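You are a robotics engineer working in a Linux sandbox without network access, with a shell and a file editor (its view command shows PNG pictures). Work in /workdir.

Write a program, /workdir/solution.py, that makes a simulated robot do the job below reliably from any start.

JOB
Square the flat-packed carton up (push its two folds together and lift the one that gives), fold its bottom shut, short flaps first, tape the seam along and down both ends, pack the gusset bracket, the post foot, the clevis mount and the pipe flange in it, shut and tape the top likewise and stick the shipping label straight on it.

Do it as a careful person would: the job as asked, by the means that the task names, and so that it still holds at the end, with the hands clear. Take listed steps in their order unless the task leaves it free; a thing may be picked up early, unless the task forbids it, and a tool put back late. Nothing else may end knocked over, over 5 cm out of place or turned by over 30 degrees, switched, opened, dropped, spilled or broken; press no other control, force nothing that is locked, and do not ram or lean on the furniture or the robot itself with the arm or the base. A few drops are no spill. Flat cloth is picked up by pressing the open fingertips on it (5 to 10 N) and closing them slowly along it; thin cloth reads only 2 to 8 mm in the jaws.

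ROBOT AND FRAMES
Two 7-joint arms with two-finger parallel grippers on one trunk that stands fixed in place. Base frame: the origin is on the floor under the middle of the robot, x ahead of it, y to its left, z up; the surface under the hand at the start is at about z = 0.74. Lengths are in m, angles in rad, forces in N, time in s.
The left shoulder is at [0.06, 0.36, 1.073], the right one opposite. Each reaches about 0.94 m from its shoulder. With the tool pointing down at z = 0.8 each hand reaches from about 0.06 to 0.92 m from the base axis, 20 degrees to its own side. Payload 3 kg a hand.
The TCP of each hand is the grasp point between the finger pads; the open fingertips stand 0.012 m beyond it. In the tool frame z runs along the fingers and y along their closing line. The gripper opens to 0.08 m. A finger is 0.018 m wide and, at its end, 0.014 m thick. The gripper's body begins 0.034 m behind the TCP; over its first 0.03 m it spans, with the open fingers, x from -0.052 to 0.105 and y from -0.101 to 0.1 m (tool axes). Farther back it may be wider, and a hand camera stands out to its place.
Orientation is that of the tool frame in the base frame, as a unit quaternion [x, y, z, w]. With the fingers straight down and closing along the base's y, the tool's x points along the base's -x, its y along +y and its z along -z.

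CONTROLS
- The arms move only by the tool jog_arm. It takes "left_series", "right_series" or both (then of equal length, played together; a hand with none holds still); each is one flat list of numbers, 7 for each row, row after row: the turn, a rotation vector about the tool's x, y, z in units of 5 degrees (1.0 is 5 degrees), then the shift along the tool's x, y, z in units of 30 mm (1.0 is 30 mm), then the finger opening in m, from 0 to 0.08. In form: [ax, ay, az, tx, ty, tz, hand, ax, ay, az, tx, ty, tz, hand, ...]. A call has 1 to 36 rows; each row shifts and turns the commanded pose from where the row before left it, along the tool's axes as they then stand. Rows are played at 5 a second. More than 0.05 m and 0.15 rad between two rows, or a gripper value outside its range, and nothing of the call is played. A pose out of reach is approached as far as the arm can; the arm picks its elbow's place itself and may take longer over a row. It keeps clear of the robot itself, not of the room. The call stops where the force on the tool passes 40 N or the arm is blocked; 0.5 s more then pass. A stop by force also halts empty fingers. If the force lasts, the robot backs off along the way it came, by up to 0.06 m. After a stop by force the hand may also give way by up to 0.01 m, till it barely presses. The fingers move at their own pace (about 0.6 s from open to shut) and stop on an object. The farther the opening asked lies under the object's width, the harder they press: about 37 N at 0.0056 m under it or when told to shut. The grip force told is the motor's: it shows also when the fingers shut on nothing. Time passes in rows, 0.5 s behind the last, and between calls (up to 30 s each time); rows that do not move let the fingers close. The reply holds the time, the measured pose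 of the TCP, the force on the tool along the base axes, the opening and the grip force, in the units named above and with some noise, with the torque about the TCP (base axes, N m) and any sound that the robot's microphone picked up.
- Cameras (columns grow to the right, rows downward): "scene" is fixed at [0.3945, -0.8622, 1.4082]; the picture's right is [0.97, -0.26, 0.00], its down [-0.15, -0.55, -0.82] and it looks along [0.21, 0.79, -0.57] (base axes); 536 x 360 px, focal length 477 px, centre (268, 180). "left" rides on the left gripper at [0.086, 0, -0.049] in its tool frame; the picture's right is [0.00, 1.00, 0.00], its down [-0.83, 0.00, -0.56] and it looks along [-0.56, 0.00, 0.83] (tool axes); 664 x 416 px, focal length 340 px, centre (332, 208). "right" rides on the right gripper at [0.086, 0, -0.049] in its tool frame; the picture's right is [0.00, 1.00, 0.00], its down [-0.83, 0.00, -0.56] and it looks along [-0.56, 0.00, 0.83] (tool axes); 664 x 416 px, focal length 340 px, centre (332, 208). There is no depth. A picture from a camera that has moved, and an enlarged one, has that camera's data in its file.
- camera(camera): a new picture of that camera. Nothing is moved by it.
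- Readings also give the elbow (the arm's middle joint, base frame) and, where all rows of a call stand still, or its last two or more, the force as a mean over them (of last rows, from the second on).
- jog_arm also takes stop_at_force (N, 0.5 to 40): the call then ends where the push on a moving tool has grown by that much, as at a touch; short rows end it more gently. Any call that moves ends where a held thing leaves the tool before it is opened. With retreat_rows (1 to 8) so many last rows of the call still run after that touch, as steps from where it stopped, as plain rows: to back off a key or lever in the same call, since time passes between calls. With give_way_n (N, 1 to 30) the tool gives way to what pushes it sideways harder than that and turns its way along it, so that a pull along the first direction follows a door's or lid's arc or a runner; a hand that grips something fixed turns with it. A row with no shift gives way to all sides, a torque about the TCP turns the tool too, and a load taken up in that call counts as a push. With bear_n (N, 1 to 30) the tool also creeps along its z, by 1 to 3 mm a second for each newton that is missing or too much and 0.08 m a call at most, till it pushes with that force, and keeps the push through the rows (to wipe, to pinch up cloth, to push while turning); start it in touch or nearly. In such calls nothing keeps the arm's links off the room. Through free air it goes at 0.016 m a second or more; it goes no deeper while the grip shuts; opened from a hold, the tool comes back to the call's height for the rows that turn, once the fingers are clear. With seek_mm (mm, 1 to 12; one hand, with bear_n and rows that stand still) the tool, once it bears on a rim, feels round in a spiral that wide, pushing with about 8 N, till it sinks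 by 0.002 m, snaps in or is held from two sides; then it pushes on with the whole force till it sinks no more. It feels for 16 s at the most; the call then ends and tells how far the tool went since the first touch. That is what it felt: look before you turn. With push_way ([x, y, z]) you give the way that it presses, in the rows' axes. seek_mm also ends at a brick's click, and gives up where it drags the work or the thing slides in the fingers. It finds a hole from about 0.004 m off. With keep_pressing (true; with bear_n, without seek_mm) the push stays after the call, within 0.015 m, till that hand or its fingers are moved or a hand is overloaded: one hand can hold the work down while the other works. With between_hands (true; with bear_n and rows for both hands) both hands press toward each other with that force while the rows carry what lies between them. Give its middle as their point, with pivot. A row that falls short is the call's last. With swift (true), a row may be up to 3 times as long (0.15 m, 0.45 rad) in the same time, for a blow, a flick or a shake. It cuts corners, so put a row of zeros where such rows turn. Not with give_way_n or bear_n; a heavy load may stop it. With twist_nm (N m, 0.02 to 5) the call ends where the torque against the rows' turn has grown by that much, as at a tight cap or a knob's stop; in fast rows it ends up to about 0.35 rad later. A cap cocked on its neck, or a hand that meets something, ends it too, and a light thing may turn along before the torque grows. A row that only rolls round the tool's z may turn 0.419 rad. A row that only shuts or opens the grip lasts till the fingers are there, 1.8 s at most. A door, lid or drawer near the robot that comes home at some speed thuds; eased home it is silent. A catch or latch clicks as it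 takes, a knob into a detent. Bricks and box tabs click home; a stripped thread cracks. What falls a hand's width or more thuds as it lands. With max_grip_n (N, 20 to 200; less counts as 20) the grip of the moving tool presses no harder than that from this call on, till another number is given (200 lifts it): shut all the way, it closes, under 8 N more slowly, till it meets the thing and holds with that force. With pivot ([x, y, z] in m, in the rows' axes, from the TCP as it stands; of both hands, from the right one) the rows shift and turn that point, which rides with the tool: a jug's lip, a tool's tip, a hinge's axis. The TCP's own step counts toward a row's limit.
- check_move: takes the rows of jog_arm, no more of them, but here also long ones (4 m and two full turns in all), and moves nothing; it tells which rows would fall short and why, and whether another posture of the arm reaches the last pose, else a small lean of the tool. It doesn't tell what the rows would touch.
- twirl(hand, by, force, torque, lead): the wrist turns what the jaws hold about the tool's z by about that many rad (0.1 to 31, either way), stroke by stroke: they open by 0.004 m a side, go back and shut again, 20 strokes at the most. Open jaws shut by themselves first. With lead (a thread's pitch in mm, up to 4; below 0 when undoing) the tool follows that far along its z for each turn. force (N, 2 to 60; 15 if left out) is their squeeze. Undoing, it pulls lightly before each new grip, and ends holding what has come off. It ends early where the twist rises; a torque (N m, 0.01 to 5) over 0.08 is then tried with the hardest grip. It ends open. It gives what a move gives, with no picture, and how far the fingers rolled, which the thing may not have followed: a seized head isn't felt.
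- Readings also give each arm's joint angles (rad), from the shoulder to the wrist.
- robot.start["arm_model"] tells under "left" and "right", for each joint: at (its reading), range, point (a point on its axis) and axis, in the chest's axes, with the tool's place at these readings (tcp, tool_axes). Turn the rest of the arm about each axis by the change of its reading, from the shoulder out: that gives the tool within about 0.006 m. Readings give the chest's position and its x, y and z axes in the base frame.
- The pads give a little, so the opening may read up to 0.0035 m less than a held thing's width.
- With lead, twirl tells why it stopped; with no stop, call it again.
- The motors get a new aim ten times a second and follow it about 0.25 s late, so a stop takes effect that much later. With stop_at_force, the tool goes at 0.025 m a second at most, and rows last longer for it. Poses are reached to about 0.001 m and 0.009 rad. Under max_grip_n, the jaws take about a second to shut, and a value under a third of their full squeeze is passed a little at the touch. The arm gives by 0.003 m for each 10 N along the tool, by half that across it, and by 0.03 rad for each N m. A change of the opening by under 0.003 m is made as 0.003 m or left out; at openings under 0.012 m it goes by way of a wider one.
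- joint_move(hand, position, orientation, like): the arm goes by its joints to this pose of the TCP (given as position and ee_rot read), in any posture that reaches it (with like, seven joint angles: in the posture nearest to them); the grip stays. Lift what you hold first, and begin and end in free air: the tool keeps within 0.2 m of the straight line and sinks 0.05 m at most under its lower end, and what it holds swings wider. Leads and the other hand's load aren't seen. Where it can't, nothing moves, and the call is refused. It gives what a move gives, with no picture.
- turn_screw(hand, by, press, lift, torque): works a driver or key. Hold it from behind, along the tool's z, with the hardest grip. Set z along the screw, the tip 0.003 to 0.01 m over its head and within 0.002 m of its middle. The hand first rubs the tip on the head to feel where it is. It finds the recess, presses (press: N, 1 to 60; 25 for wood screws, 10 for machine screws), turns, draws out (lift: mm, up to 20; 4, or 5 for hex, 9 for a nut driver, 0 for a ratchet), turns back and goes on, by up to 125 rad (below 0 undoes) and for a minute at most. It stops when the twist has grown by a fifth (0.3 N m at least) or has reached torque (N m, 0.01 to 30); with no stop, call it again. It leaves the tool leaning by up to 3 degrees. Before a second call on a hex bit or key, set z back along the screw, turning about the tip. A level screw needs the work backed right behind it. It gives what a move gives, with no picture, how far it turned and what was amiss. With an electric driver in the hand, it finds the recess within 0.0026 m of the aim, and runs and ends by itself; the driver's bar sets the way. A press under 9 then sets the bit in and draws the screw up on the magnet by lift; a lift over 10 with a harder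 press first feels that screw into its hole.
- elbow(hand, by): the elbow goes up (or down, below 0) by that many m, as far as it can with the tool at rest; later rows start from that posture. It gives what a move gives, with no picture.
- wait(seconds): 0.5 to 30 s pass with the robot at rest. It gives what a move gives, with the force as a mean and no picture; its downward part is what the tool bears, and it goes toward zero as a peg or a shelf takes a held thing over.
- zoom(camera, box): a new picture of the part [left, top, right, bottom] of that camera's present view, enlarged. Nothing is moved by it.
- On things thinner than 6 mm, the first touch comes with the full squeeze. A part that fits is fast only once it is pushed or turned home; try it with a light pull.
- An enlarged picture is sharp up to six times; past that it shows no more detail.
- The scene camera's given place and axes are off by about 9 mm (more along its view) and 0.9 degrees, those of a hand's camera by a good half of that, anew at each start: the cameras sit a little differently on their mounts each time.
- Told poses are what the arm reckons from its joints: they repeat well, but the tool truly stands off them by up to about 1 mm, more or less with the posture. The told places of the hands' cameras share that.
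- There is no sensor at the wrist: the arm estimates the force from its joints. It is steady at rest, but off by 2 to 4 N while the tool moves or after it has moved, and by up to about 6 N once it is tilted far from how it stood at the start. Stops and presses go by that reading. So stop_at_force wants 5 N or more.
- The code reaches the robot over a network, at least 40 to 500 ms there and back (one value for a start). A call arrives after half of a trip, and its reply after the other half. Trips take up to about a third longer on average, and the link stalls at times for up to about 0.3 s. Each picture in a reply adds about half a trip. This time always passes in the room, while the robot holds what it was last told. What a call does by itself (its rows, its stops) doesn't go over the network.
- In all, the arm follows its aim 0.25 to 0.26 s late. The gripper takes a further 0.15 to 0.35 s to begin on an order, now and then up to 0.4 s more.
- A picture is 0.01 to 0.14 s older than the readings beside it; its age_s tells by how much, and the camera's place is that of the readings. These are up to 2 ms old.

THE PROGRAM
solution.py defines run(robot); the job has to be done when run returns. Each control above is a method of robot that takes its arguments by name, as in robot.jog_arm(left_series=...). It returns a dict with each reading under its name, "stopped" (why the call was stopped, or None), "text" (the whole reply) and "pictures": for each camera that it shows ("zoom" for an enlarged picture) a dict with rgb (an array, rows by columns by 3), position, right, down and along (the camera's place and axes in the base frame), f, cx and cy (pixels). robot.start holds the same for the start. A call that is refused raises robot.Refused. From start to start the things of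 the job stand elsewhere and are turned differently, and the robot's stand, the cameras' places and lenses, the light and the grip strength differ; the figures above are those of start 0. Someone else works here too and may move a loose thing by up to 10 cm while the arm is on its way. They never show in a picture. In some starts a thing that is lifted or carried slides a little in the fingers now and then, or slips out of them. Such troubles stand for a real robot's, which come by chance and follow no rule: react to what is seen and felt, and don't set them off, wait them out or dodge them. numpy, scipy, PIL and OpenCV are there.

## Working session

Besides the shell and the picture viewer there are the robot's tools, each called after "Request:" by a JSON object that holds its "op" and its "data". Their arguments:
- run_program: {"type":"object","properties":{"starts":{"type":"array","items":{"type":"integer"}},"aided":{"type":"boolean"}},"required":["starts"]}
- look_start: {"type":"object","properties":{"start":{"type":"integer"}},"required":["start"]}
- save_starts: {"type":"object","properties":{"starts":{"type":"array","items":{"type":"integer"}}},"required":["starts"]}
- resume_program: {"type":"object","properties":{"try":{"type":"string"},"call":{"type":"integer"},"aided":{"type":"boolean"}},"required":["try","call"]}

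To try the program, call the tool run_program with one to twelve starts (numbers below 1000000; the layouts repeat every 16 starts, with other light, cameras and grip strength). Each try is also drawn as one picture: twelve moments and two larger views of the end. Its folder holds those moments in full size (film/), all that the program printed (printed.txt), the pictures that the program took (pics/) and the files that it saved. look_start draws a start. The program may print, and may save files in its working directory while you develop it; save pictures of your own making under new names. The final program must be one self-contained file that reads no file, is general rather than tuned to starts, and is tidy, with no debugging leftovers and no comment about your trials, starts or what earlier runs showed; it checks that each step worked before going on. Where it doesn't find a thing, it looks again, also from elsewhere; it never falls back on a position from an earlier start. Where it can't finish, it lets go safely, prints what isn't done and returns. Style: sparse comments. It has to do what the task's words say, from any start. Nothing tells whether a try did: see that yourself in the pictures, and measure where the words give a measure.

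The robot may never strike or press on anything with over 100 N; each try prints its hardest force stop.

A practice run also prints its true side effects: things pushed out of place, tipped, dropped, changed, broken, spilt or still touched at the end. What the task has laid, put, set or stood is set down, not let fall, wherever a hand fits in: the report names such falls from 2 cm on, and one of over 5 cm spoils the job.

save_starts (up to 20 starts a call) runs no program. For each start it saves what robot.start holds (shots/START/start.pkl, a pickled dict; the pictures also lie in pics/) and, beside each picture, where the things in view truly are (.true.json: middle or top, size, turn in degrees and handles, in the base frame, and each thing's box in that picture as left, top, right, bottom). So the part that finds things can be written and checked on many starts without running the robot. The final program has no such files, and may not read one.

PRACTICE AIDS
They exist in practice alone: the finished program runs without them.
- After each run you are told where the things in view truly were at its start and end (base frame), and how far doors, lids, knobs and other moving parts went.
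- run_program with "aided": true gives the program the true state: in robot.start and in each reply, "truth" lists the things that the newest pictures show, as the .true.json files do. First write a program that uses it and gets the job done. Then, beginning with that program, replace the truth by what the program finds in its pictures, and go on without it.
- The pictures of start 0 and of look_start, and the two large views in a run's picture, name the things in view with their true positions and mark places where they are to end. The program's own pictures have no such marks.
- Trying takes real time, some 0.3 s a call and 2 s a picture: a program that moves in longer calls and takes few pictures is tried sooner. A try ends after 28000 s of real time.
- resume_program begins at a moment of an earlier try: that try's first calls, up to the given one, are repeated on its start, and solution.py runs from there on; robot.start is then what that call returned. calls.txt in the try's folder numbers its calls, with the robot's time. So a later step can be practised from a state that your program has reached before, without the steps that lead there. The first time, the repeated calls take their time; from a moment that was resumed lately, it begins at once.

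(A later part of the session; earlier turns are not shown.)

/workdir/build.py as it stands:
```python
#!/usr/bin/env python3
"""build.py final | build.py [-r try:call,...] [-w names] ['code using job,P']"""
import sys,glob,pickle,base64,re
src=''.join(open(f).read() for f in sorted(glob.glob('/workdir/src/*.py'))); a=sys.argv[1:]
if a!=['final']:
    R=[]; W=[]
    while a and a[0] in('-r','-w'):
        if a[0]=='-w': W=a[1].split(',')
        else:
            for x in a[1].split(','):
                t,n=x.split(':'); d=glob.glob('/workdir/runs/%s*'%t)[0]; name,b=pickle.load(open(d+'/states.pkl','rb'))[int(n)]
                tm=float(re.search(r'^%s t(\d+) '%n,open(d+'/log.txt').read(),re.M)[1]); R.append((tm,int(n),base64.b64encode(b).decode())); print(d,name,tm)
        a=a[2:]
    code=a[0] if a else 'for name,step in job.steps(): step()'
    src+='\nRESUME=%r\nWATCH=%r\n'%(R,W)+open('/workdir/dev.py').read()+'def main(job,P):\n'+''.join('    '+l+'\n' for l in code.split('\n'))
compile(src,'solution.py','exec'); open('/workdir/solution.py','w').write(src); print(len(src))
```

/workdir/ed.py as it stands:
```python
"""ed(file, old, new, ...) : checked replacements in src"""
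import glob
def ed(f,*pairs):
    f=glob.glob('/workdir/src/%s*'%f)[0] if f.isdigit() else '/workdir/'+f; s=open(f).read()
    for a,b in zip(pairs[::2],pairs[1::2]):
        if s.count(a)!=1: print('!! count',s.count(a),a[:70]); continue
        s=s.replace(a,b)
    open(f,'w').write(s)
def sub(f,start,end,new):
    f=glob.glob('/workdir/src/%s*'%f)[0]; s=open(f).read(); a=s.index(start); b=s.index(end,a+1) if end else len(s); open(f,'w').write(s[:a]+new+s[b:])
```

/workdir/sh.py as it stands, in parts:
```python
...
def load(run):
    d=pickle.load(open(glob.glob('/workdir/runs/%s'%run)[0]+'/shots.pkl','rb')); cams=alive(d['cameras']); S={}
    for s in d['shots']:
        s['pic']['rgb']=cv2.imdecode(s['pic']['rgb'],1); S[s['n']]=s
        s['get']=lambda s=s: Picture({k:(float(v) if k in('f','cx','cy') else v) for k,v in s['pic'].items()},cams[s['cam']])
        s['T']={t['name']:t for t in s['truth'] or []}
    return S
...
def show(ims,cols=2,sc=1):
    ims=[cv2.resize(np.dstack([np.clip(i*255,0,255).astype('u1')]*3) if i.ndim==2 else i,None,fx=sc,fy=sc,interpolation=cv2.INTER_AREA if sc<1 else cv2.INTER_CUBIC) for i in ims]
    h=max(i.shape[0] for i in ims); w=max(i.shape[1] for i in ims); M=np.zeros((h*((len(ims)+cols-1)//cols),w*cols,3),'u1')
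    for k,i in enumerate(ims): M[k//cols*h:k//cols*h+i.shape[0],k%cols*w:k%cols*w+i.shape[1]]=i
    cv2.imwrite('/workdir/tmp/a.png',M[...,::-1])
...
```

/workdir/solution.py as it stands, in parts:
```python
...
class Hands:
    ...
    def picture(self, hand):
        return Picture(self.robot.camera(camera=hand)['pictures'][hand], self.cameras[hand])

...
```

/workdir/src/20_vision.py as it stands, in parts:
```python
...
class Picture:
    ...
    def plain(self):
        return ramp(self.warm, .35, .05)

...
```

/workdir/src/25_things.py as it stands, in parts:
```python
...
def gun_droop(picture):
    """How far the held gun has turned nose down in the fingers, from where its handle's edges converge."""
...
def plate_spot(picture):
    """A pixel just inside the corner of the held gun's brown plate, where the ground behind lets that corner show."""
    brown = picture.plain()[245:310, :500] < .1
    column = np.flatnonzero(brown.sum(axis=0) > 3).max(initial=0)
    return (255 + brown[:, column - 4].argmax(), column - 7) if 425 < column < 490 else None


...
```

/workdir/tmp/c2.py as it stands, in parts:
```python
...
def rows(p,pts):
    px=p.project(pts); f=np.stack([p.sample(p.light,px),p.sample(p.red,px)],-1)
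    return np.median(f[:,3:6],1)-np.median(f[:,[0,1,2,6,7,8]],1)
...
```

```bash
cd /workdir && grep -n "plate" src/*.py | head -40 && cat tmp/held4.py
```

```text
src/25_things.py:43:def plate(length, width, height):
src/25_things.py:67:        """The sorts that the part makes when it rests on a side or on its head, gripped by its plate's edges."""
src/25_things.py:82:    'gusset bracket': Kind([plate(.06, .048, .003), block((-.03, -.027), (-.024, .024), (0, .038)),
src/25_things.py:85:    'post foot': Kind([plate(.07, .05, .004), block((-.014, .014), (-.014, .014), (0, .038))],
src/25_things.py:87:    'clevis mount': Kind([plate(.064, .044, .004), lug(-.012), lug(.012)],
src/25_things.py:127:    """On its wrong side the gun's steel plate leaves a stub of the handle and a crescent of the hub in view."""
src/25_things.py:142:    """On edge the gun rests on its handle's end and its roll or its roller. Gives the roll's place and the plate's side."""
src/25_things.py:173:def plate_spot(picture):
src/25_things.py:174:    """A pixel just inside the corner of the held gun's brown plate, where the ground behind lets that corner show."""
src/40_job.py:27:        self.edge = self.crates = self.gun = self.gun_rest = self.plate = self.label = self.lying = self.box = None
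src/40_job.py:510:        """Gives what the gun rests on: its plate, as it should, its hub or its edge."""
src/40_job.py:512:            for under, finder in (('plate', find_gun), ('hub', find_overturned_gun), ('edge', find_standing_gun)):
src/40_job.py:528:            slack, roll = (1, GUN_ROLL) if under == 'plate' else (2, GUN_ROLL * (1, -1, 1))
src/40_job.py:530:            if under == 'plate' and not astray:
src/40_job.py:601:        self.plate = plate_spot(hands.picture('right'))
src/40_job.py:615:        slid = gun_has_slid(picture) or (self.plate and picture.plain()[self.plate] > .8)
exec(open('/workdir/sh.py').read())
N=0; bad=[]
for d in sorted(glob.glob('/workdir/runs/088*')+glob.glob('/workdir/runs/092*')+glob.glob('/workdir/runs/079*')):
    S=load(os.path.basename(d)); rows=[]; cur=None
    for n,s in S.items():
        w=s['where'][0] if s['where'] else ''
        if w=='raise_gun': cur=[]; n0=n; rows.append(cur)
        if w in('raise_gun','run_tape','put_gun_back') and cur is not None and n-n0<45: cur.append(s['get']())
    for r in rows:
        if len(r)<4: continue
        D=[gun_droop(p) for p in r]
        if None in D or D[3]>min(D[:2])+2.5: continue
        spot=plate_spot(r[3]); N+=1
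        if spot is None: bad.append((d[-12:],None)); continue
        m=[int(np.argmax(p.plain()[spot[0],spot[1]-20:]>.8))-20 for p in r[:2]]
        if min(m)<4: bad.append((d[-12:],m,np.round(D)))
print(N,bad)
for run in('094_start178','094_start170'):
    S=load(run); out=[]
    for n,s in S.items():
        if s['where'] and s['where'][0]=='take_gun': spot=plate_spot(s['get']())
        if s['where'] and s['where'][0]=='check_gun': out.append((n,tuple(map(int,spot)),int(np.argmax(s['get']().plain()[spot[0],spot[1]-20:]>.8))-20))
    print(run,out)
S=load('092_start178'); spot=plate_spot(S[402]['get']()); print([float(S[n]['get']().plain()[spot]) for n in (377,379,631,633)])
```

```bash
cd /workdir && sed -n 140,215p src/25_things.py && sed -n 500,720p src/40_job.py && cat sh.py
```

```text
def find_standing_gun(pictures):
    """On edge the gun rests on its handle's end and its roll or its roller. Gives the roll's place and the plate's side."""
    results = []
    for side, pitch in ((-1, 22), (1, 7)):
        handle, roll = (points @ (rot(Y, -pitch) @ rot(X, 90 * side)).T for points in (GUN_HANDLE, GUN_HUB - .024 * Z))
        foot = at_height(handle.mean(axis=0), handle[:, 2].min())
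        for x, y, yaw in search(pictures, Picture.scarlet, [handle - foot], TABLE + .03, range(-90, 90, 4), 1):
            for turned in (yaw, yaw + 180):
                place, found = refit([handle - foot], (x, y, turned), pictures, Picture.scarlet, (16, 10, 6, 4, 3))
                results.append((vec(*placed([roll - foot], *place)[0].mean(axis=0)[:2], place[2] + 90 * side), found))
    return best_of(results, .5) if len(pictures) > 3 else None


def gun_droop(picture):
    """How far the held gun has turned nose down in the fingers, from where its handle's edges converge."""
    rows = np.arange(150, 330, 3)
    patches = cv2.connectedComponents((picture.scarlet() > .2).astype('u1'))[1][rows]
    handle = patches == np.bincount(patches[:, 270:400].ravel(), minlength=2)[1:].argmax() + 1
    widths = handle.shape[1] - handle.argmax(axis=1) - handle[:, ::-1].argmax(axis=1)
    slope, offset = np.polyfit(rows, widths, 1)
    if slope > -.05 or np.std(widths - slope * rows - offset) > 6:
        return None
    ray = (0, (-offset / slope - picture.centre[1]) / picture.focal, 1)
    ray = CAMERA_AXES @ Rotation.from_rotvec(picture.camera.mount[3:6]).apply(ray)
    return heading((-ray[0], ray[2]))


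def gun_has_slid(picture):
    """Whether the held gun's handle no longer runs out of the picture."""
    return picture.scarlet()[5:60, 310:355].mean() < .2


def plate_spot(picture):
    """A pixel just inside the corner of the held gun's brown plate, where the ground behind lets that corner show."""
    brown = picture.plain()[245:310, :500] < .1
    column = np.flatnonzero(brown.sum(axis=0) > 3).max(initial=0)
    return (255 + brown[:, column - 4].argmax(), column - 7) if 425 < column < 490 else None


def find_label(pictures):
    places = search(pictures, Picture.paper, LABEL, TABLE + .075, range(-90, 90, 5), 4)
    return best_of([refit(LABEL, place, pictures, Picture.paper) for place in places], .55)


def find_parts(pictures, kinds, on_table):
    """As which of its kinds each named part stands, and where; every metal patch on the table is tried as each."""
    tried = []
    for x, y, _ in search(pictures, Picture.metal, [cylinder(0, 0, .031, [0])], TABLE + .006, [0], 12):
        for name, kind in kinds if on_table(x, y) else ():
            upright = kind is PARTS[name]
            yaws, reaches = (kind.period or 1, (12, 7, 4)) if upright else (360, (18, 12, 7, 4))
            rough = [refit(kind.solids, (x, y, yaw), pictures, Picture.metal, reaches, kind.period > 0)
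                     for yaw in range(0, yaws, 30)]
            place, share = refit(kind.solids, best_of(rough, 0), pictures, Picture.metal, (4, 3, 3), kind.period > 0)
            if share > .42:
                tried.append((share + .08 * upright, name, kind, place))
    found = {}
    for _, name, kind, place in sorted(tried, key=lambda trial: -trial[0]):
        if name not in found and all(apart(place, other) > .035 for _, other in found.values()):
            found[name] = kind, place
    return found


def find_edge(pictures):
    """The x of the table's front edge."""
    bare = from_above(pictures, Picture.bare, TABLE).min(axis=0).filled(0)[:, abs(MAP[0, :, 1] + .15) < .5]
    share = bare.mean(axis=1)
    return MAP[4 + np.argmax(share[5:] - share[:-5]) - 1, 0, 0]


def find_crates(pictures):
    """The cells of the map that are blue both at the crates' foot and at their rim, and the rim's overhang."""
    foot, rim = (from_above(pictures, Picture.blue, z).min(axis=0).filled(1) > .4 for z in (TABLE, CRATE_TOP))
    core = cv2.erode((foot & rim).astype('u1'), np.ones((3, 3)))
    return np.where(rim, cv2.dilate(core, np.ones((13, 13))), cv2.dilate(core, np.ones((7, 7)))) > 0
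        self.work_on_box(lambda: self.spread(sides, far), lambda: [self.box.having(-far / 2, *sides), self.box],
                         lambda _: max(self.box.flaps[side] for side in sides) > 20 - far / 2 and 'a flap is not spread')

    def shut_short_flaps(self):
        self.work_on_box(self.fold_short_flaps, lambda: [self.box.having(60, NEAR, FAR), self.box],
                         lambda _: min(self.box.flaps[NEAR], self.box.flaps[FAR]) < 30 and 'a short flap is not folded')

    # ------------------------------------------------------------ taping

    def look_for_gun(self):
        """Gives what the gun rests on: its plate, as it should, its hub or its edge."""
        def find(pictures):
            for under, finder in (('plate', find_gun), ('hub', find_overturned_gun), ('edge', find_standing_gun)):
                place = finder(pictures if under == 'edge' else pictures[-1:])
                if place is not None:
                    return place, under
            return None

        near = ('right', at_height(self.gun, 1.1) - .14 * X, at_height(self.gun, TABLE), 0)
        far = ('right', vec(.72, -.6, 1.18), vec(.76, -.3, TABLE), 90)
        self.gun, under = self.seek('tape gun', find, [near, *RIGHT_VIEWS, *WIDE_VIEWS, far, LEFT_VIEWS[0]])
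        return under

    def restore_gun(self):
        """Finds the gun, and puts it back as it lay if it has left its place."""
        for _ in range(10):
            under = self.look_for_gun()
            turn = wrap(self.gun_rest[2] - self.gun[2])
            slack, roll = (1, GUN_ROLL) if under == 'plate' else (2, GUN_ROLL * (1, -1, 1))
            astray = apart(self.gun, self.gun_rest) > .015 * slack or abs(turn) > 8 * slack
            if under == 'plate' and not astray:
                return
            try:
                if under == 'edge':
                    self.draw_gun(*placed([vec(0, 0, .112), vec(.07, 0, .112)], *self.gun), 0, 0)
                elif astray:
                    self.draw_gun(*(placed([roll], *place)[0] for place in (self.gun, self.gun_rest)), turn, .08)
                else:
                    self.turn_gun_over()
            except Trouble as trouble:
                print('Interrupted:', trouble)
            self.gun = self.gun_rest
            self.look_at_box(self.box)
        raise Trouble('the tape gun is not in its place')

    def draw_gun(self, start, end, turn, opening):
        heights, arm = relief(self.crates, self.box.solids()), self.hands.arms['right']

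        def ease(axes):
            pose = by_tip(start, axes, FINGERTIP, opening)
            return arm.reaches(*pose[:2]) and arm.reaches(at_height(pose[0], 1), axes), min(headroom(heights, pose), 0)

        yaws = sorted((yaw for yaw in range(-75, 200, 15) if -80 < yaw + turn < 200), key=lambda yaw: abs(yaw + turn / 2))
        self.draw(start, end, max((down(yaw) @ rot(Y, -lean) for lean in (0, 20) for yaw in yaws), key=ease), turn, opening)

    def turn_gun_over(self):
        """Held loosely by the end of its handle, the gun swings through the fingers and is laid on its other side."""
        hands, yaw = self.hands, min(self.gun_rest[2], 0)

        def arc(place, side, turn, angles):
            return [(placed([vec(.153 - .29 * cos(angle), .017 * side, .29 * sin(angle))], *place)[0], down(place[2] + turn))
                    for angle in angles]

        lifting = arc(self.gun, 1, 0, range(7, 68, 5))
        laying = arc((min(self.gun_rest[0], .69), self.gun_rest[1], yaw), -1, 180, range(77, 6, -5))
        hands.above(right=(*lifting[0], .05))
        hands.go(right=shifted(lifting[0], .04 * Z))
        hands.go(right=lifting[0], step=.01, feel=10)
        hands.limit_grip('right', 20)
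        try:
            hands.go(right=[(None, None, 0)] * 8)
            if not hands.holds('right', HANDLE):
                raise Trouble('the tape gun is not gripped')
            top = at_height(laying[2][0], 1.13)
            hands.go(right=lifting + [(top,), (top, down(yaw + 90)), (top, down(yaw + 90) @ rot(Y, -65))], step=.02, turn=5)
            hands.go(right=[(top, down(yaw + 90)), (top, laying[0][1])] + laying, step=.015, turn=5)
        finally:
            hands.grip(right=.05)
            hands.limit_grip('right', 200)
        hands.go(right=(hands.aim['right'][0] + .15 * Z,))

    def gun_grip(self, place):
        pose = placed([GUN_GRIP], *place)[0], down(place[2]) @ rot(Y, GUN_TILT), .05
        return shifted(pose, np.clip(.002 - headroom(relief(self.crates, []), pose, -.003), 0, .012) * Z, .05)

    def take_gun(self):
        """Gives the roller's place in the frame of a tool that stands square to the gun."""
        hands = self.hands
        pose = self.gun_grip(self.gun)
        hands.swing('right', hands.arms['right'].within_reach(at_height(pose[0], 1.02), pose[1]), pose[1])
        hands.go(right=[shifted(pose, .1 * Z, .08)] * 3)
        place, found = refit(GUN_RED, self.gun, [hands.picture('right')], Picture.scarlet)
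        if found < .35 or apart(place, self.gun) > .012:
            raise Trouble('the tape gun is not where it was')
        self.gun, pose = place, self.gun_grip(place)
        hands.go(right=shifted(pose, .04 * Z, .05))
        hands.go(right=pose, step=.01, feel=10)
        hands.grip(right=0)
        if not hands.holds('right', HANDLE) or hands.pose('right')[0][2] > pose[0][2] + .005:
            hands.grip(right=.05)
            raise Trouble('the tape gun is not gripped')
        self.plate = plate_spot(hands.picture('right'))
        return down(place[2]).T @ (placed([GUN_ROLLER], *place)[0] - hands.aim['right'][0])

    def turning_way(self):
        """The roller's poses, close over the table, as the gun is rolled on to its edge and then stood on end by the carton."""
        start, end = placed([GUN_ROLLER], *self.gun_rest)[0], self.box.at(.14, -.17)
        return [(at_height(start + (end - start) * share, TABLE + .06),
                 rot(Z, np.interp(share, (.2, .75), (self.gun_rest[2], self.box.yaw))) @ rot(Y, pitch) @ rot(X, roll) @ down())
                for share, roll, pitch in ((.2, 10, 0), (.5, 45, 3), (.75, 80, 22), (1, 90, 90))]

    def check_gun(self):
        """Gives the gun's droop in the fingers, provided that they still hold it where they took it."""
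        picture = self.hands.picture('right')
        droop = gun_droop(picture)
        slid = gun_has_slid(picture) or (self.plate and picture.plain()[self.plate] > .8)
        if slid or not self.hands.holds('right', HANDLE) or droop is None or not -24 < droop < 14:
            raise Trouble('the tape gun has slipped in the fingers')
        return droop

    def raise_gun(self):
        hands, way = self.hands, self.turning_way()
        hands.go(right=(hands.aim['right'][0] + .055 * Z,), step=.02)
        hands.go(right=way + way[-1:] * 2, tip=rot(Y, -GUN_TILT) @ GUN_NOSE, turn=6)
        hands.raise_elbow('right')
        return self.check_gun()

    def run_tape(self, roller, droop):
        """Up the far wall, along the seam and down the near wall, where tilting the gun cuts the tape."""
        hands, box = self.hands, self.box
        ahead, shift, roller = rot(Z, box.yaw) @ X, np.zeros(3), rot(Y, droop) @ roller
        grip, width = hands.reply['right_finger_force'], hands.opening('right')

        def roll(step, *way):
            hands.go(right=[(box.at(along, 0, above) + shift, rot(Z, box.yaw) @ rot(Y, -lean) @ frame(Y, X) @ rot(Y, -droop))
                            for along, above, lean in way], tip=roller, step=step, turn=4 if step < .02 else 6)

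        def held_back(way, most):
            """How far the roller lags, as the arm gives way and the gun prises the fingers apart."""
            lag = (by_tip(*hands.aim['right'][:2], -roller)[0] - by_tip(*hands.pose('right'), -roller)[0]) @ way
            return lag + np.clip((hands.opening('right') - width) / .016 * abs(hands.aim['right'][1][2] @ roller), 0, most)

        def press_on_wall(along, above, lean, depth):
            inward = -np.sign(along) * ahead
            for _ in range(4):
                roll(.003, (along, above, lean))
                give = held_back(inward, depth)
                shift[:] += inward * (depth - give)
                if give > .6 * depth:
                    return

        def climb(lean):
            """Presses harder until the tape is heard to take, and starts again unless it pays out on the way up."""
            for depths in ((.0055, .0065, .0075), (.009, .0105), (.0105,)):
                rips = hands.rips
                for depth in depths:
                    if hands.rips == rips:
                        press_on_wall(.118, -.041, lean, depth)
                rips = hands.rips
                roll(.004, (.118, .019, lean))
                if hands.rips > rips:
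                    return
                roll(.008, (.135, .019, lean), (.135, -.041, lean), (.129, -.041, lean))
            raise Trouble('the tape has not taken')

        def press_on_top(unloaded):
            for _ in range(6):
                roll(.002, (.099, .015, 8))
                if held_back(-ahead, .01) > .005:
                    raise Trouble('the roller has caught behind the corner')
                load = hands.force('right')[2] - unloaded
                if 4 < load < 15:
                    return
                shift[2] += np.clip((load - 9) / 3500, -.002, .004)
            raise Trouble('the roller does not meet the top')

        def on_back_flap(gap):
            return shifted(box.on_flap(BACK, 90, .024, gap, lean=40), at_height(shift, 0), .08)

        # A weak grip needs a short lever at the walls.
        far, near = np.interp(grip, (20, 28), (-48, -28)), np.interp(grip, (20, 28), (80, 66))
        roll(.02, (.14, -.041, -12), (.133, -.041, -28), (.129, -.041, far))
        unloaded = hands.force('right')[2]
        try:
            self.check_gun()
            climb(far)
            roll(.003, (.114, .02, -10), (.104, .02, 8))
            press_on_top(unloaded)
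            roll(.004, (.045, .015, 8))
            hands.go(left=[(box.at(-.08, 0, .04),), (box.at(-.09, .1, .06),), (box.at(-.05, .12, .06), on_back_flap(0)[1]),
                           on_back_flap(.02)], step=.03)
            hands.go(left=on_back_flap(-.0032), step=.004)
            roll(.006, (-.096, .016, 15))
            shift[2] = max(shift[2], 0)
            roll(.003, (-.109, .018, 25), (-.121, .015, 40), (-.127, .006, 55), (-.126, -.002, near - 8), (-.122, -.004, near))
            press_on_wall(-.114, -.004, near, .005)
            roll(.004, (-.114, -.04, near))
            roll(.003, (-.115, -.041, 60), (-.116, -.042, 47), (-.118, -.042, 40))
            roll(.008, (-.151, -.037, 40))
        finally:
            self.tear_off(roller)

    def tear_off(self, roller):
        """Takes the gun up and away while the left hand still holds the carton."""
        hands, box = self.hands, self.box
        along, _, above = rot(Z, box.yaw).T @ (by_tip(*hands.pose('right'), -roller)[0] - box.at(0, 0))
        along = np.sign(along) * max(abs(along), .14) if above < .008 else along
        upright = rot(Z, box.yaw) @ rot(Y, -15 * (along < 0)) @ frame(Y, X)
        hands.go(right=[(box.at(along, 0, above),), (box.at(along, 0, .04), upright), (box.at(min(along, .1), -.06, .12),)],
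                 tip=roller, step=.025, turn=6)

    def put_gun_back(self):
        hands, yaw = self.hands, self.gun_rest[2]
        hands.go(left=(hands.aim['left'][0] - .06 * hands.aim['left'][1][:, 2],), step=.02)
        hands.withdraw('left')
        if not hands.holds('right', HANDLE):
            return
        hands.raise_elbow('right')
        slide, way = .11 * gun_has_slid(hands.picture('right')) * X, self.turning_way()[::-1]
        point, nose = self.gun_grip(self.gun_rest)[0] + down(yaw) @ slide, GUN_NOSE - slide
        way[0] = self.box.at(.12, -.16, .02), rot(Z, self.box.yaw) @ rot(Y, -45) @ frame(Y, X)
"""load shots of a dev run"""
import sys,glob,pickle,os
sys.path.insert(0,'/workdir')
for f in sorted(glob.glob('/workdir/src/*.py')): exec(open(f).read())
np.set_printoptions(suppress=True,linewidth=200)
def alive(o):
    if isinstance(o,tuple) and len(o)==3 and isinstance(o[0],str) and o[0]=='OBJ':
        x=object.__new__(globals()[o[1]]); x.__dict__=alive(o[2]); o[1]=='Camera' and setattr(x,'mount',np.r_[x.mount,0,0][:8]); return x
    return {k:alive(v) for k,v in o.items()} if isinstance(o,dict) else o
def load(run):
    d=pickle.load(open(glob.glob('/workdir/runs/%s'%run)[0]+'/shots.pkl','rb')); cams=alive(d['cameras']); S={}
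    for s in d['shots']:
        s['pic']['rgb']=cv2.imdecode(s['pic']['rgb'],1); S[s['n']]=s
        s['get']=lambda s=s: Picture({k:(float(v) if k in('f','cx','cy') else v) for k,v in s['pic'].items()},cams[s['cam']])
        s['T']={t['name']:t for t in s['truth'] or []}
    return S
def state(run,n):
    import zlib
    return alive(pickle.loads(zlib.decompress(pickle.load(open(glob.glob('/workdir/runs/%s'%run)[0]+'/states.pkl','rb'))[n][1])))
def draw(p,solids,col=(255,0,255),im=None):
    im=p.rgb.copy() if im is None else im; a,b,s,n=outline(p,solids,3); V=np.vstack(solids)
    for u,v in p.project(V[a]+(V[b]-V[a])*s): cv2.circle(im,(int(round(u)),int(round(v))),0,col,-1)
    return im
def show(ims,cols=2,sc=1):
    ims=[cv2.resize(np.dstack([np.clip(i*255,0,255).astype('u1')]*3) if i.ndim==2 else i,None,fx=sc,fy=sc,interpolation=cv2.INTER_AREA if sc<1 else cv2.INTER_CUBIC) for i in ims]
    h=max(i.shape[0] for i in ims); w=max(i.shape[1] for i in ims); M=np.zeros((h*((len(ims)+cols-1)//cols),w*cols,3),'u1')
    for k,i in enumerate(ims): M[k//cols*h:k//cols*h+i.shape[0],k%cols*w:k%cols*w+i.shape[1]]=i
    cv2.imwrite('/workdir/tmp/a.png',M[...,::-1])
def true_box(s,turns):
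    T=s['T']; C='flat-packed carton'
    if C not in T or C+' back wall' not in T: return None
    c=np.mean([T[C]['centre'],T[C+' back wall']['centre']],0); d=np.subtract(T[C+' back wall']['centre'],T[C]['centre'])
    return c,d
```

```bash
cd /workdir && cat > tmp/held5.py <<'E'
exec(open('/workdir/sh.py').read())
S=load('092_start176'); rows=[]; cur=None
for n,s in S.items():
    w=s['where'][0] if s['where'] else ''
    if w=='raise_gun': cur=[]; n0=n; rows.append(cur)
    if w in('raise_gun','run_tape','put_gun_back') and cur is not None and n-n0<45: cur.append(s['get']())
ims=[]
for r in rows:
    if len(r)<4: continue
    spot=plate_spot(r[3]); print(spot,[gun_droop(p) for p in r],[float(p.plain()[spot]) for p in r] if spot else None)
    for p in (r[0],r[1],r[3]):
        im=p.rgb.copy()
        if spot: cv2.circle(im,(int(spot[1]),int(spot[0])),3,(0,255,0),1)
        ims.append(im[200:416,330:560])
show(ims,3,1.6)
E
python3 tmp/held5.py
```

```text
(np.int64(295), np.int64(454)) [np.float64(-7.457917308752367), np.float64(-9.4492088118338), np.float64(-9.926089640750693), np.float64(-8.960243579088319)] [0.0, 0.0, 0.0, 0.0]
(np.int64(304), np.int64(453)) [np.float64(-7.854008598095779), np.float64(-8.394938468489425), np.float64(-8.2205711250867), np.float64(-8.486751355397208)] [0.0, 0.0, 0.0, 0.0]
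```

View /workdir/tmp/a.png

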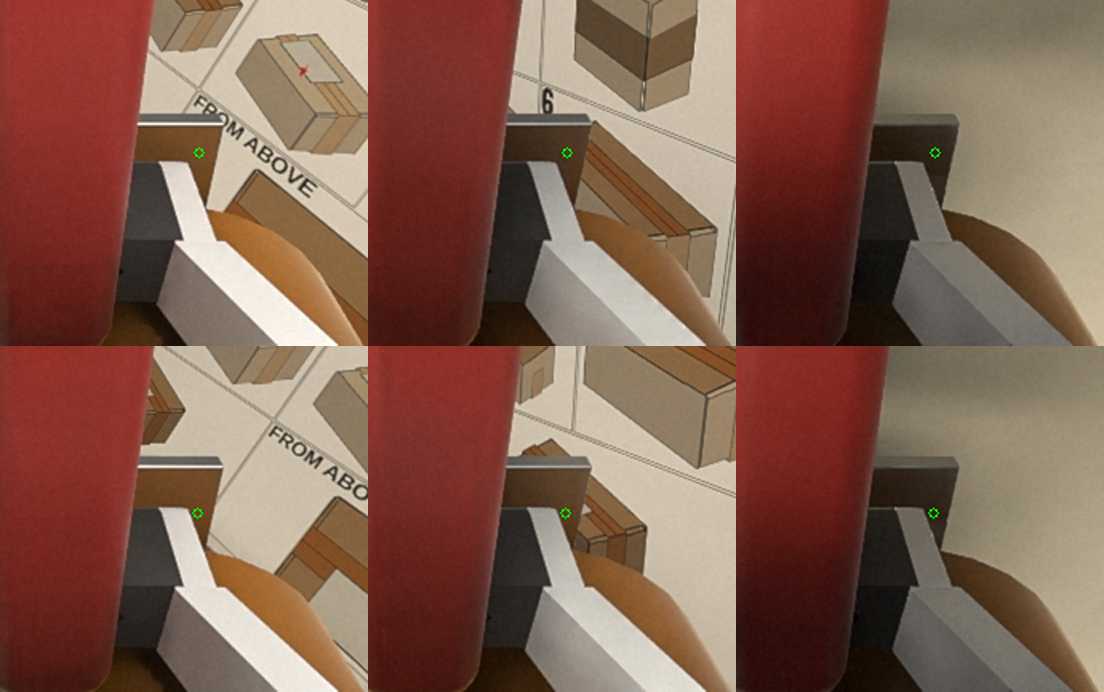

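```bash
cd /workdir && sed -n 720,790p src/40_job.py
```

```text
        way[0] = self.box.at(.12, -.16, .02), rot(Z, self.box.yaw) @ rot(Y, -45) @ frame(Y, X)
        hands.go(right=way + [by_tip(point + .045 * Z, down(yaw), -nose)] * 2, tip=nose, step=.035, turn=6)
        droop = gun_droop(hands.picture('right'))
        hands.go(right=(point + .02 * Z, down(yaw) @ rot(Y, -np.clip(10 if droop is None else droop, -GUN_TILT, 10))), step=.015)
        hands.go(right=(point - .005 * Z,), step=.004, feel=6)
        hands.grip(right=.05)
        hands.go(right=(point + .15 * Z,))

    def shut_and_tape(self):
        self.restore_gun()
        self.restore_box()
        self.fold_long_flaps()
        self.box = self.box.having(90, *SIDES)
        self.follow_box(self.side_view('right', self.box.at(0, 0, -.05)))
        roller = self.take_gun()
        try:
            self.run_tape(roller, self.raise_gun())
        finally:
            self.attempt(self.put_gun_back)

    def untaped(self, pictures):
        box = self.box
        if min(box.flaps[FRONT], box.flaps[BACK]) < 50:
            return 'the long flaps are not held shut'
        seam = [(along, .002) for along in np.linspace(-.09, .09, 7)]
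        if not np.any([tape_shows(picture, box, seam) for picture in pictures], axis=0).all():
            return 'the seam is not taped all along'
        for picture, end in zip(pictures, (-1, 1)):
            if tape_shows(picture, box, [(end * (LONG / 2 + BOARD), -below) for below in (.015, .022, .03)]).sum() < 2:
                return 'the tape does not go down both ends'
        return None

    def shut(self):
        self.shut_short_flaps()
        self.work_on_box(self.shut_and_tape, lambda: [self.box.having(90, *SIDES), self.box.having(45, *SIDES), self.box],
                         self.untaped, times=7)
        with contextlib.suppress(Trouble):    # it is seen to again before its next use and at the end
            self.restore_gun()
        self.restore_box()

    def shut_bottom(self):
        self.spread_until((BACK, FRONT), 110)
        if self.out_of_square():
            self.bend_square()
        self.shut()

    # ------------------------------------------------------------ turning over and packing

    def take_by_walls(self, point, roll):
        hands, yaw = self.hands, self.box.yaw
        hands.above(**clamp(point, yaw, roll, .03))
        for gap, step in ((.02, .03), (.004, .006), (-.003, .003)):
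            hands.both(clamp(point, yaw, roll, gap), step=step, turn=6)

    def shift_box(self):
        """Slides the carton back to the work place between both hands."""
        box = self.box
        start, goal = (at_height(point, box.middle + .015) for point in (box.centre, self.work))
        self.take_by_walls(start, 0)
        self.hands.both(*[clamp(start + (goal - start) * share, box.yaw + (WORK_YAW - box.yaw) * share, 0, -.003)
                          for share in np.linspace(0, 1, 8)], step=.01, turn=4)
        self.hands.both(clamp(goal, WORK_YAW, 0, .004), clamp(goal, WORK_YAW, 0, .025), step=.005)

    def astray(self, pictures=None):
        box = self.box
        return (apart(box.centre, self.work) > .03 or abs(box.yaw - WORK_YAW) > 12) and 'the carton is not on the work place'

    def restore_box(self):
        def expected():
            return Box(self.box.turns, *self.work[:2], WORK_YAW, *self.box.values()[3:]), self.box
```

```bash
cd /workdir && python3 - <<'E'
exec(open('ed.py').read())
ed('25','''    brown = picture.plain()[245:310, :500] < .1
    column = np.flatnonzero(brown.sum(axis=0) > 3).max(initial=0)
    return (255 + brown[:, column - 4].argmax(), column - 7) if 425 < column < 490 else None
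''','''    brown = picture.plain()[:, :500] < .1
    edge = np.flatnonzero(brown[245:310].sum(axis=0) > 3).max(initial=0)
    row, column = 255 + brown[245:310, edge - 4].argmax(), edge - 7
    return (row, column) if 425 < edge < 490 and brown[row - 3:row + 4, column - 5:column + 3].all() else None
''')
E
sed -i 's/if min(m)<4: bad/if max(p.plain()[spot] for p in r[:2])>.3: bad/' tmp/held4.py; time python3 tmp/held4.py; ./build.py final && python3 -m pyflakes solution.py; wc solution.py; awk 'length>130' solution.py | wc -l
```

```text
43 [('092_start176', None), ('092_start176', None)]
094_start178 [(221, (301, 452), -20), (223, (301, 452), -20)]
094_start170 [(211, (295, 445), 6), (213, (295, 445), 6), (353, (296, 445), 9), (355, (296, 445), 8)]
[0.0, 0.0, 1.0, 1.0]
95899
 1892 11002 95899 solution.py
0
real	0m29.260s
user	0m25.159s
sys	0m2.857s
python3.13: No module named pyflakes
```

```bash
cd /workdir && time SKIP='take_label|fold_long|lay_label|close_on|set_down|unfold|stand_up' timeout 500 python3 mock.py 2 10 2>&1 | tail -15
```

```text
                                        ~~~~~~~~~~~~^^^
  File "<string>", line 601, in take_gun
  File "<string>", line 175, in plate_spot
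AttributeError: 'NoneType' object has no attribute 'plain'
"""

The above exception was the direct cause of the following exception:

Traceback (most recent call last):
  File "/workdir/mock.py", line 101, in <module>
    for x in Pool(2).imap(one,[int(a) for a in sys.argv[1:]] or range(16)): print(x,flush=True)
             ~~~~~~~~~~~~^^^^^^^^^^^^^^^^^^^^^^^^^^^^^^^^^^^^^^^^^^^^^^^^^
AttributeError: 'NoneType' object has no attribute 'plain'
real	0m4.858s
user	0m8.299s
sys	0m0.134s
```

```bash
cd /workdir && grep -n "gun_droop\|gun_has_slid" mock.py; sed -i "s/gun_has_slid *= */plate_spot=gun_has_slid=/" mock.py; grep -n "plate_spot" mock.py; cat > tmp/held6.py <<'E'
exec(open('/workdir/sh.py').read())
for run in('094_start178','094_start170'):
    S=load(run); out=[]
    for n,s in S.items():
        if s['where'] and s['where'][0]=='take_gun': spot=plate_spot(s['get']())
        if s['where'] and s['where'][0]=='check_gun': out.append((n,spot,float(s['get']().plain()[spot])))
    print(run,out)
E
python3 tmp/held6.py; ls *.py tmp/*.py | tr '\n' ' '
```

```text
70:def gun_droop(p): return -6.
71:def gun_has_slid(p): return False
094_start178 [(221, (np.int64(301), np.int64(452)), 1.0), (223, (np.int64(301), np.int64(452)), 1.0)]
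094_start170 [(211, (np.int64(295), np.int64(445)), 0.0), (213, (np.int64(295), np.int64(445)), 0.0), (353, (np.int64(296), np.int64(445)), 0.0), (355, (np.int64(296), np.int64(445)), 0.0)]
build.py chk.py dev.py dv.py ed.py kin.py lib0.py lib1.py lib2.py lib3.py m.py mock.py sh.py solution.py sv.py tmp/all.py tmp/c1.py tmp/c2.py tmp/c3.py tmp/c4.py tmp/c5.py tmp/c6.py tmp/cr.py tmp/cr2.py tmp/d1.py tmp/d2.py tmp/e.py tmp/e1.py tmp/e10.py tmp/e11.py tmp/e12.py tmp/e13.py tmp/e14.py tmp/e15.py tmp/e16.py tmp/e17.py tmp/e18.py tmp/e19.py tmp/e2.py tmp/e20.py tmp/e21.py tmp/e3.py tmp/e4.py tmp/e5.py tmp/e6.py tmp/e7.py tmp/e8.py tmp/e9.py tmp/far.py tmp/g.py tmp/g1.py tmp/g2.py tmp/g3.py tmp/g4.py tmp/g5.py tmp/g6.py tmp/g7.py tmp/g8.py tmp/gather_gun.py tmp/held1.py tmp/held2.py tmp/held3.py tmp/held4.py tmp/held5.py tmp/held6.py tmp/k1.py tmp/k2.py tmp/map.py tmp/map2.py tmp/mont.py tmp/near.py tmp/p.py tmp/p1.py tmp/p2.py tmp/q.py tmp/s1.py tmp/sur.py tmp/t.py tmp/t1.py tmp/t2.py tmp/t3.py tmp/t4.py tmp/v.py tmp/v1.py tmp/v2.py tmp/v3.py tmp/v4.py tmp/v5.py tmp/v6.py tmp/v7.py tmp/v8.py vt.py 
```

```bash
cd /workdir && sed -i '71a def plate_spot(p): return None' mock.py && time SKIP='take_label|fold_long|lay_label|close_on|set_down|unfold|stand_up' timeout 560 python3 mock.py 2 10 7 12 2>&1 | tail -15; ./build.py final; python3 -c "
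import ast;s=open('solution.py').read();ast.parse(s);print('ok',len(s))"; grep -n "^import\|^from\|open(\|#" solution.py | head -80
```

```text
2 t1007 
10 t987 
7 t988 
12 t959 draw r-j1 5
95899
ok 95899
2:import contextlib
3:import itertools
4:import re
6:import cv2
7:import numpy as np
8:from scipy.spatial.transform import Rotation
20:# ---------------------------------------------------------------- geometry (angles in degrees)
83:# ---------------------------------------------------------------- pictures and outline fitting
106:        # Where the table is overexposed it reads too pale.
317:# ---------------------------------------------------------------- the things and how they are found
533:# ---------------------------------------------------------------- the standing carton and the room round it
665:# ---------------------------------------------------------------- arms and hands
904:# ---------------------------------------------------------------- the job
954:    # ------------------------------------------------------------ looking
1057:    # ------------------------------------------------------------ handling the parts
1216:    # ------------------------------------------------------------ squaring up
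1332:    # ------------------------------------------------------------ the flaps
1408:    # ------------------------------------------------------------ taping
1580:        # A weak grip needs a short lever at the walls.
1657:        with contextlib.suppress(Trouble):    # it is seen to again before its next use and at the end
1667:    # ------------------------------------------------------------ turning over and packing
1813:    # ------------------------------------------------------------ the label
1825:            with contextlib.suppress(Trouble):    # the label comes and goes at the pads, and tugs, till they are shut
real	0m20.869s
user	0m38.762s
sys	0m0.198s
```

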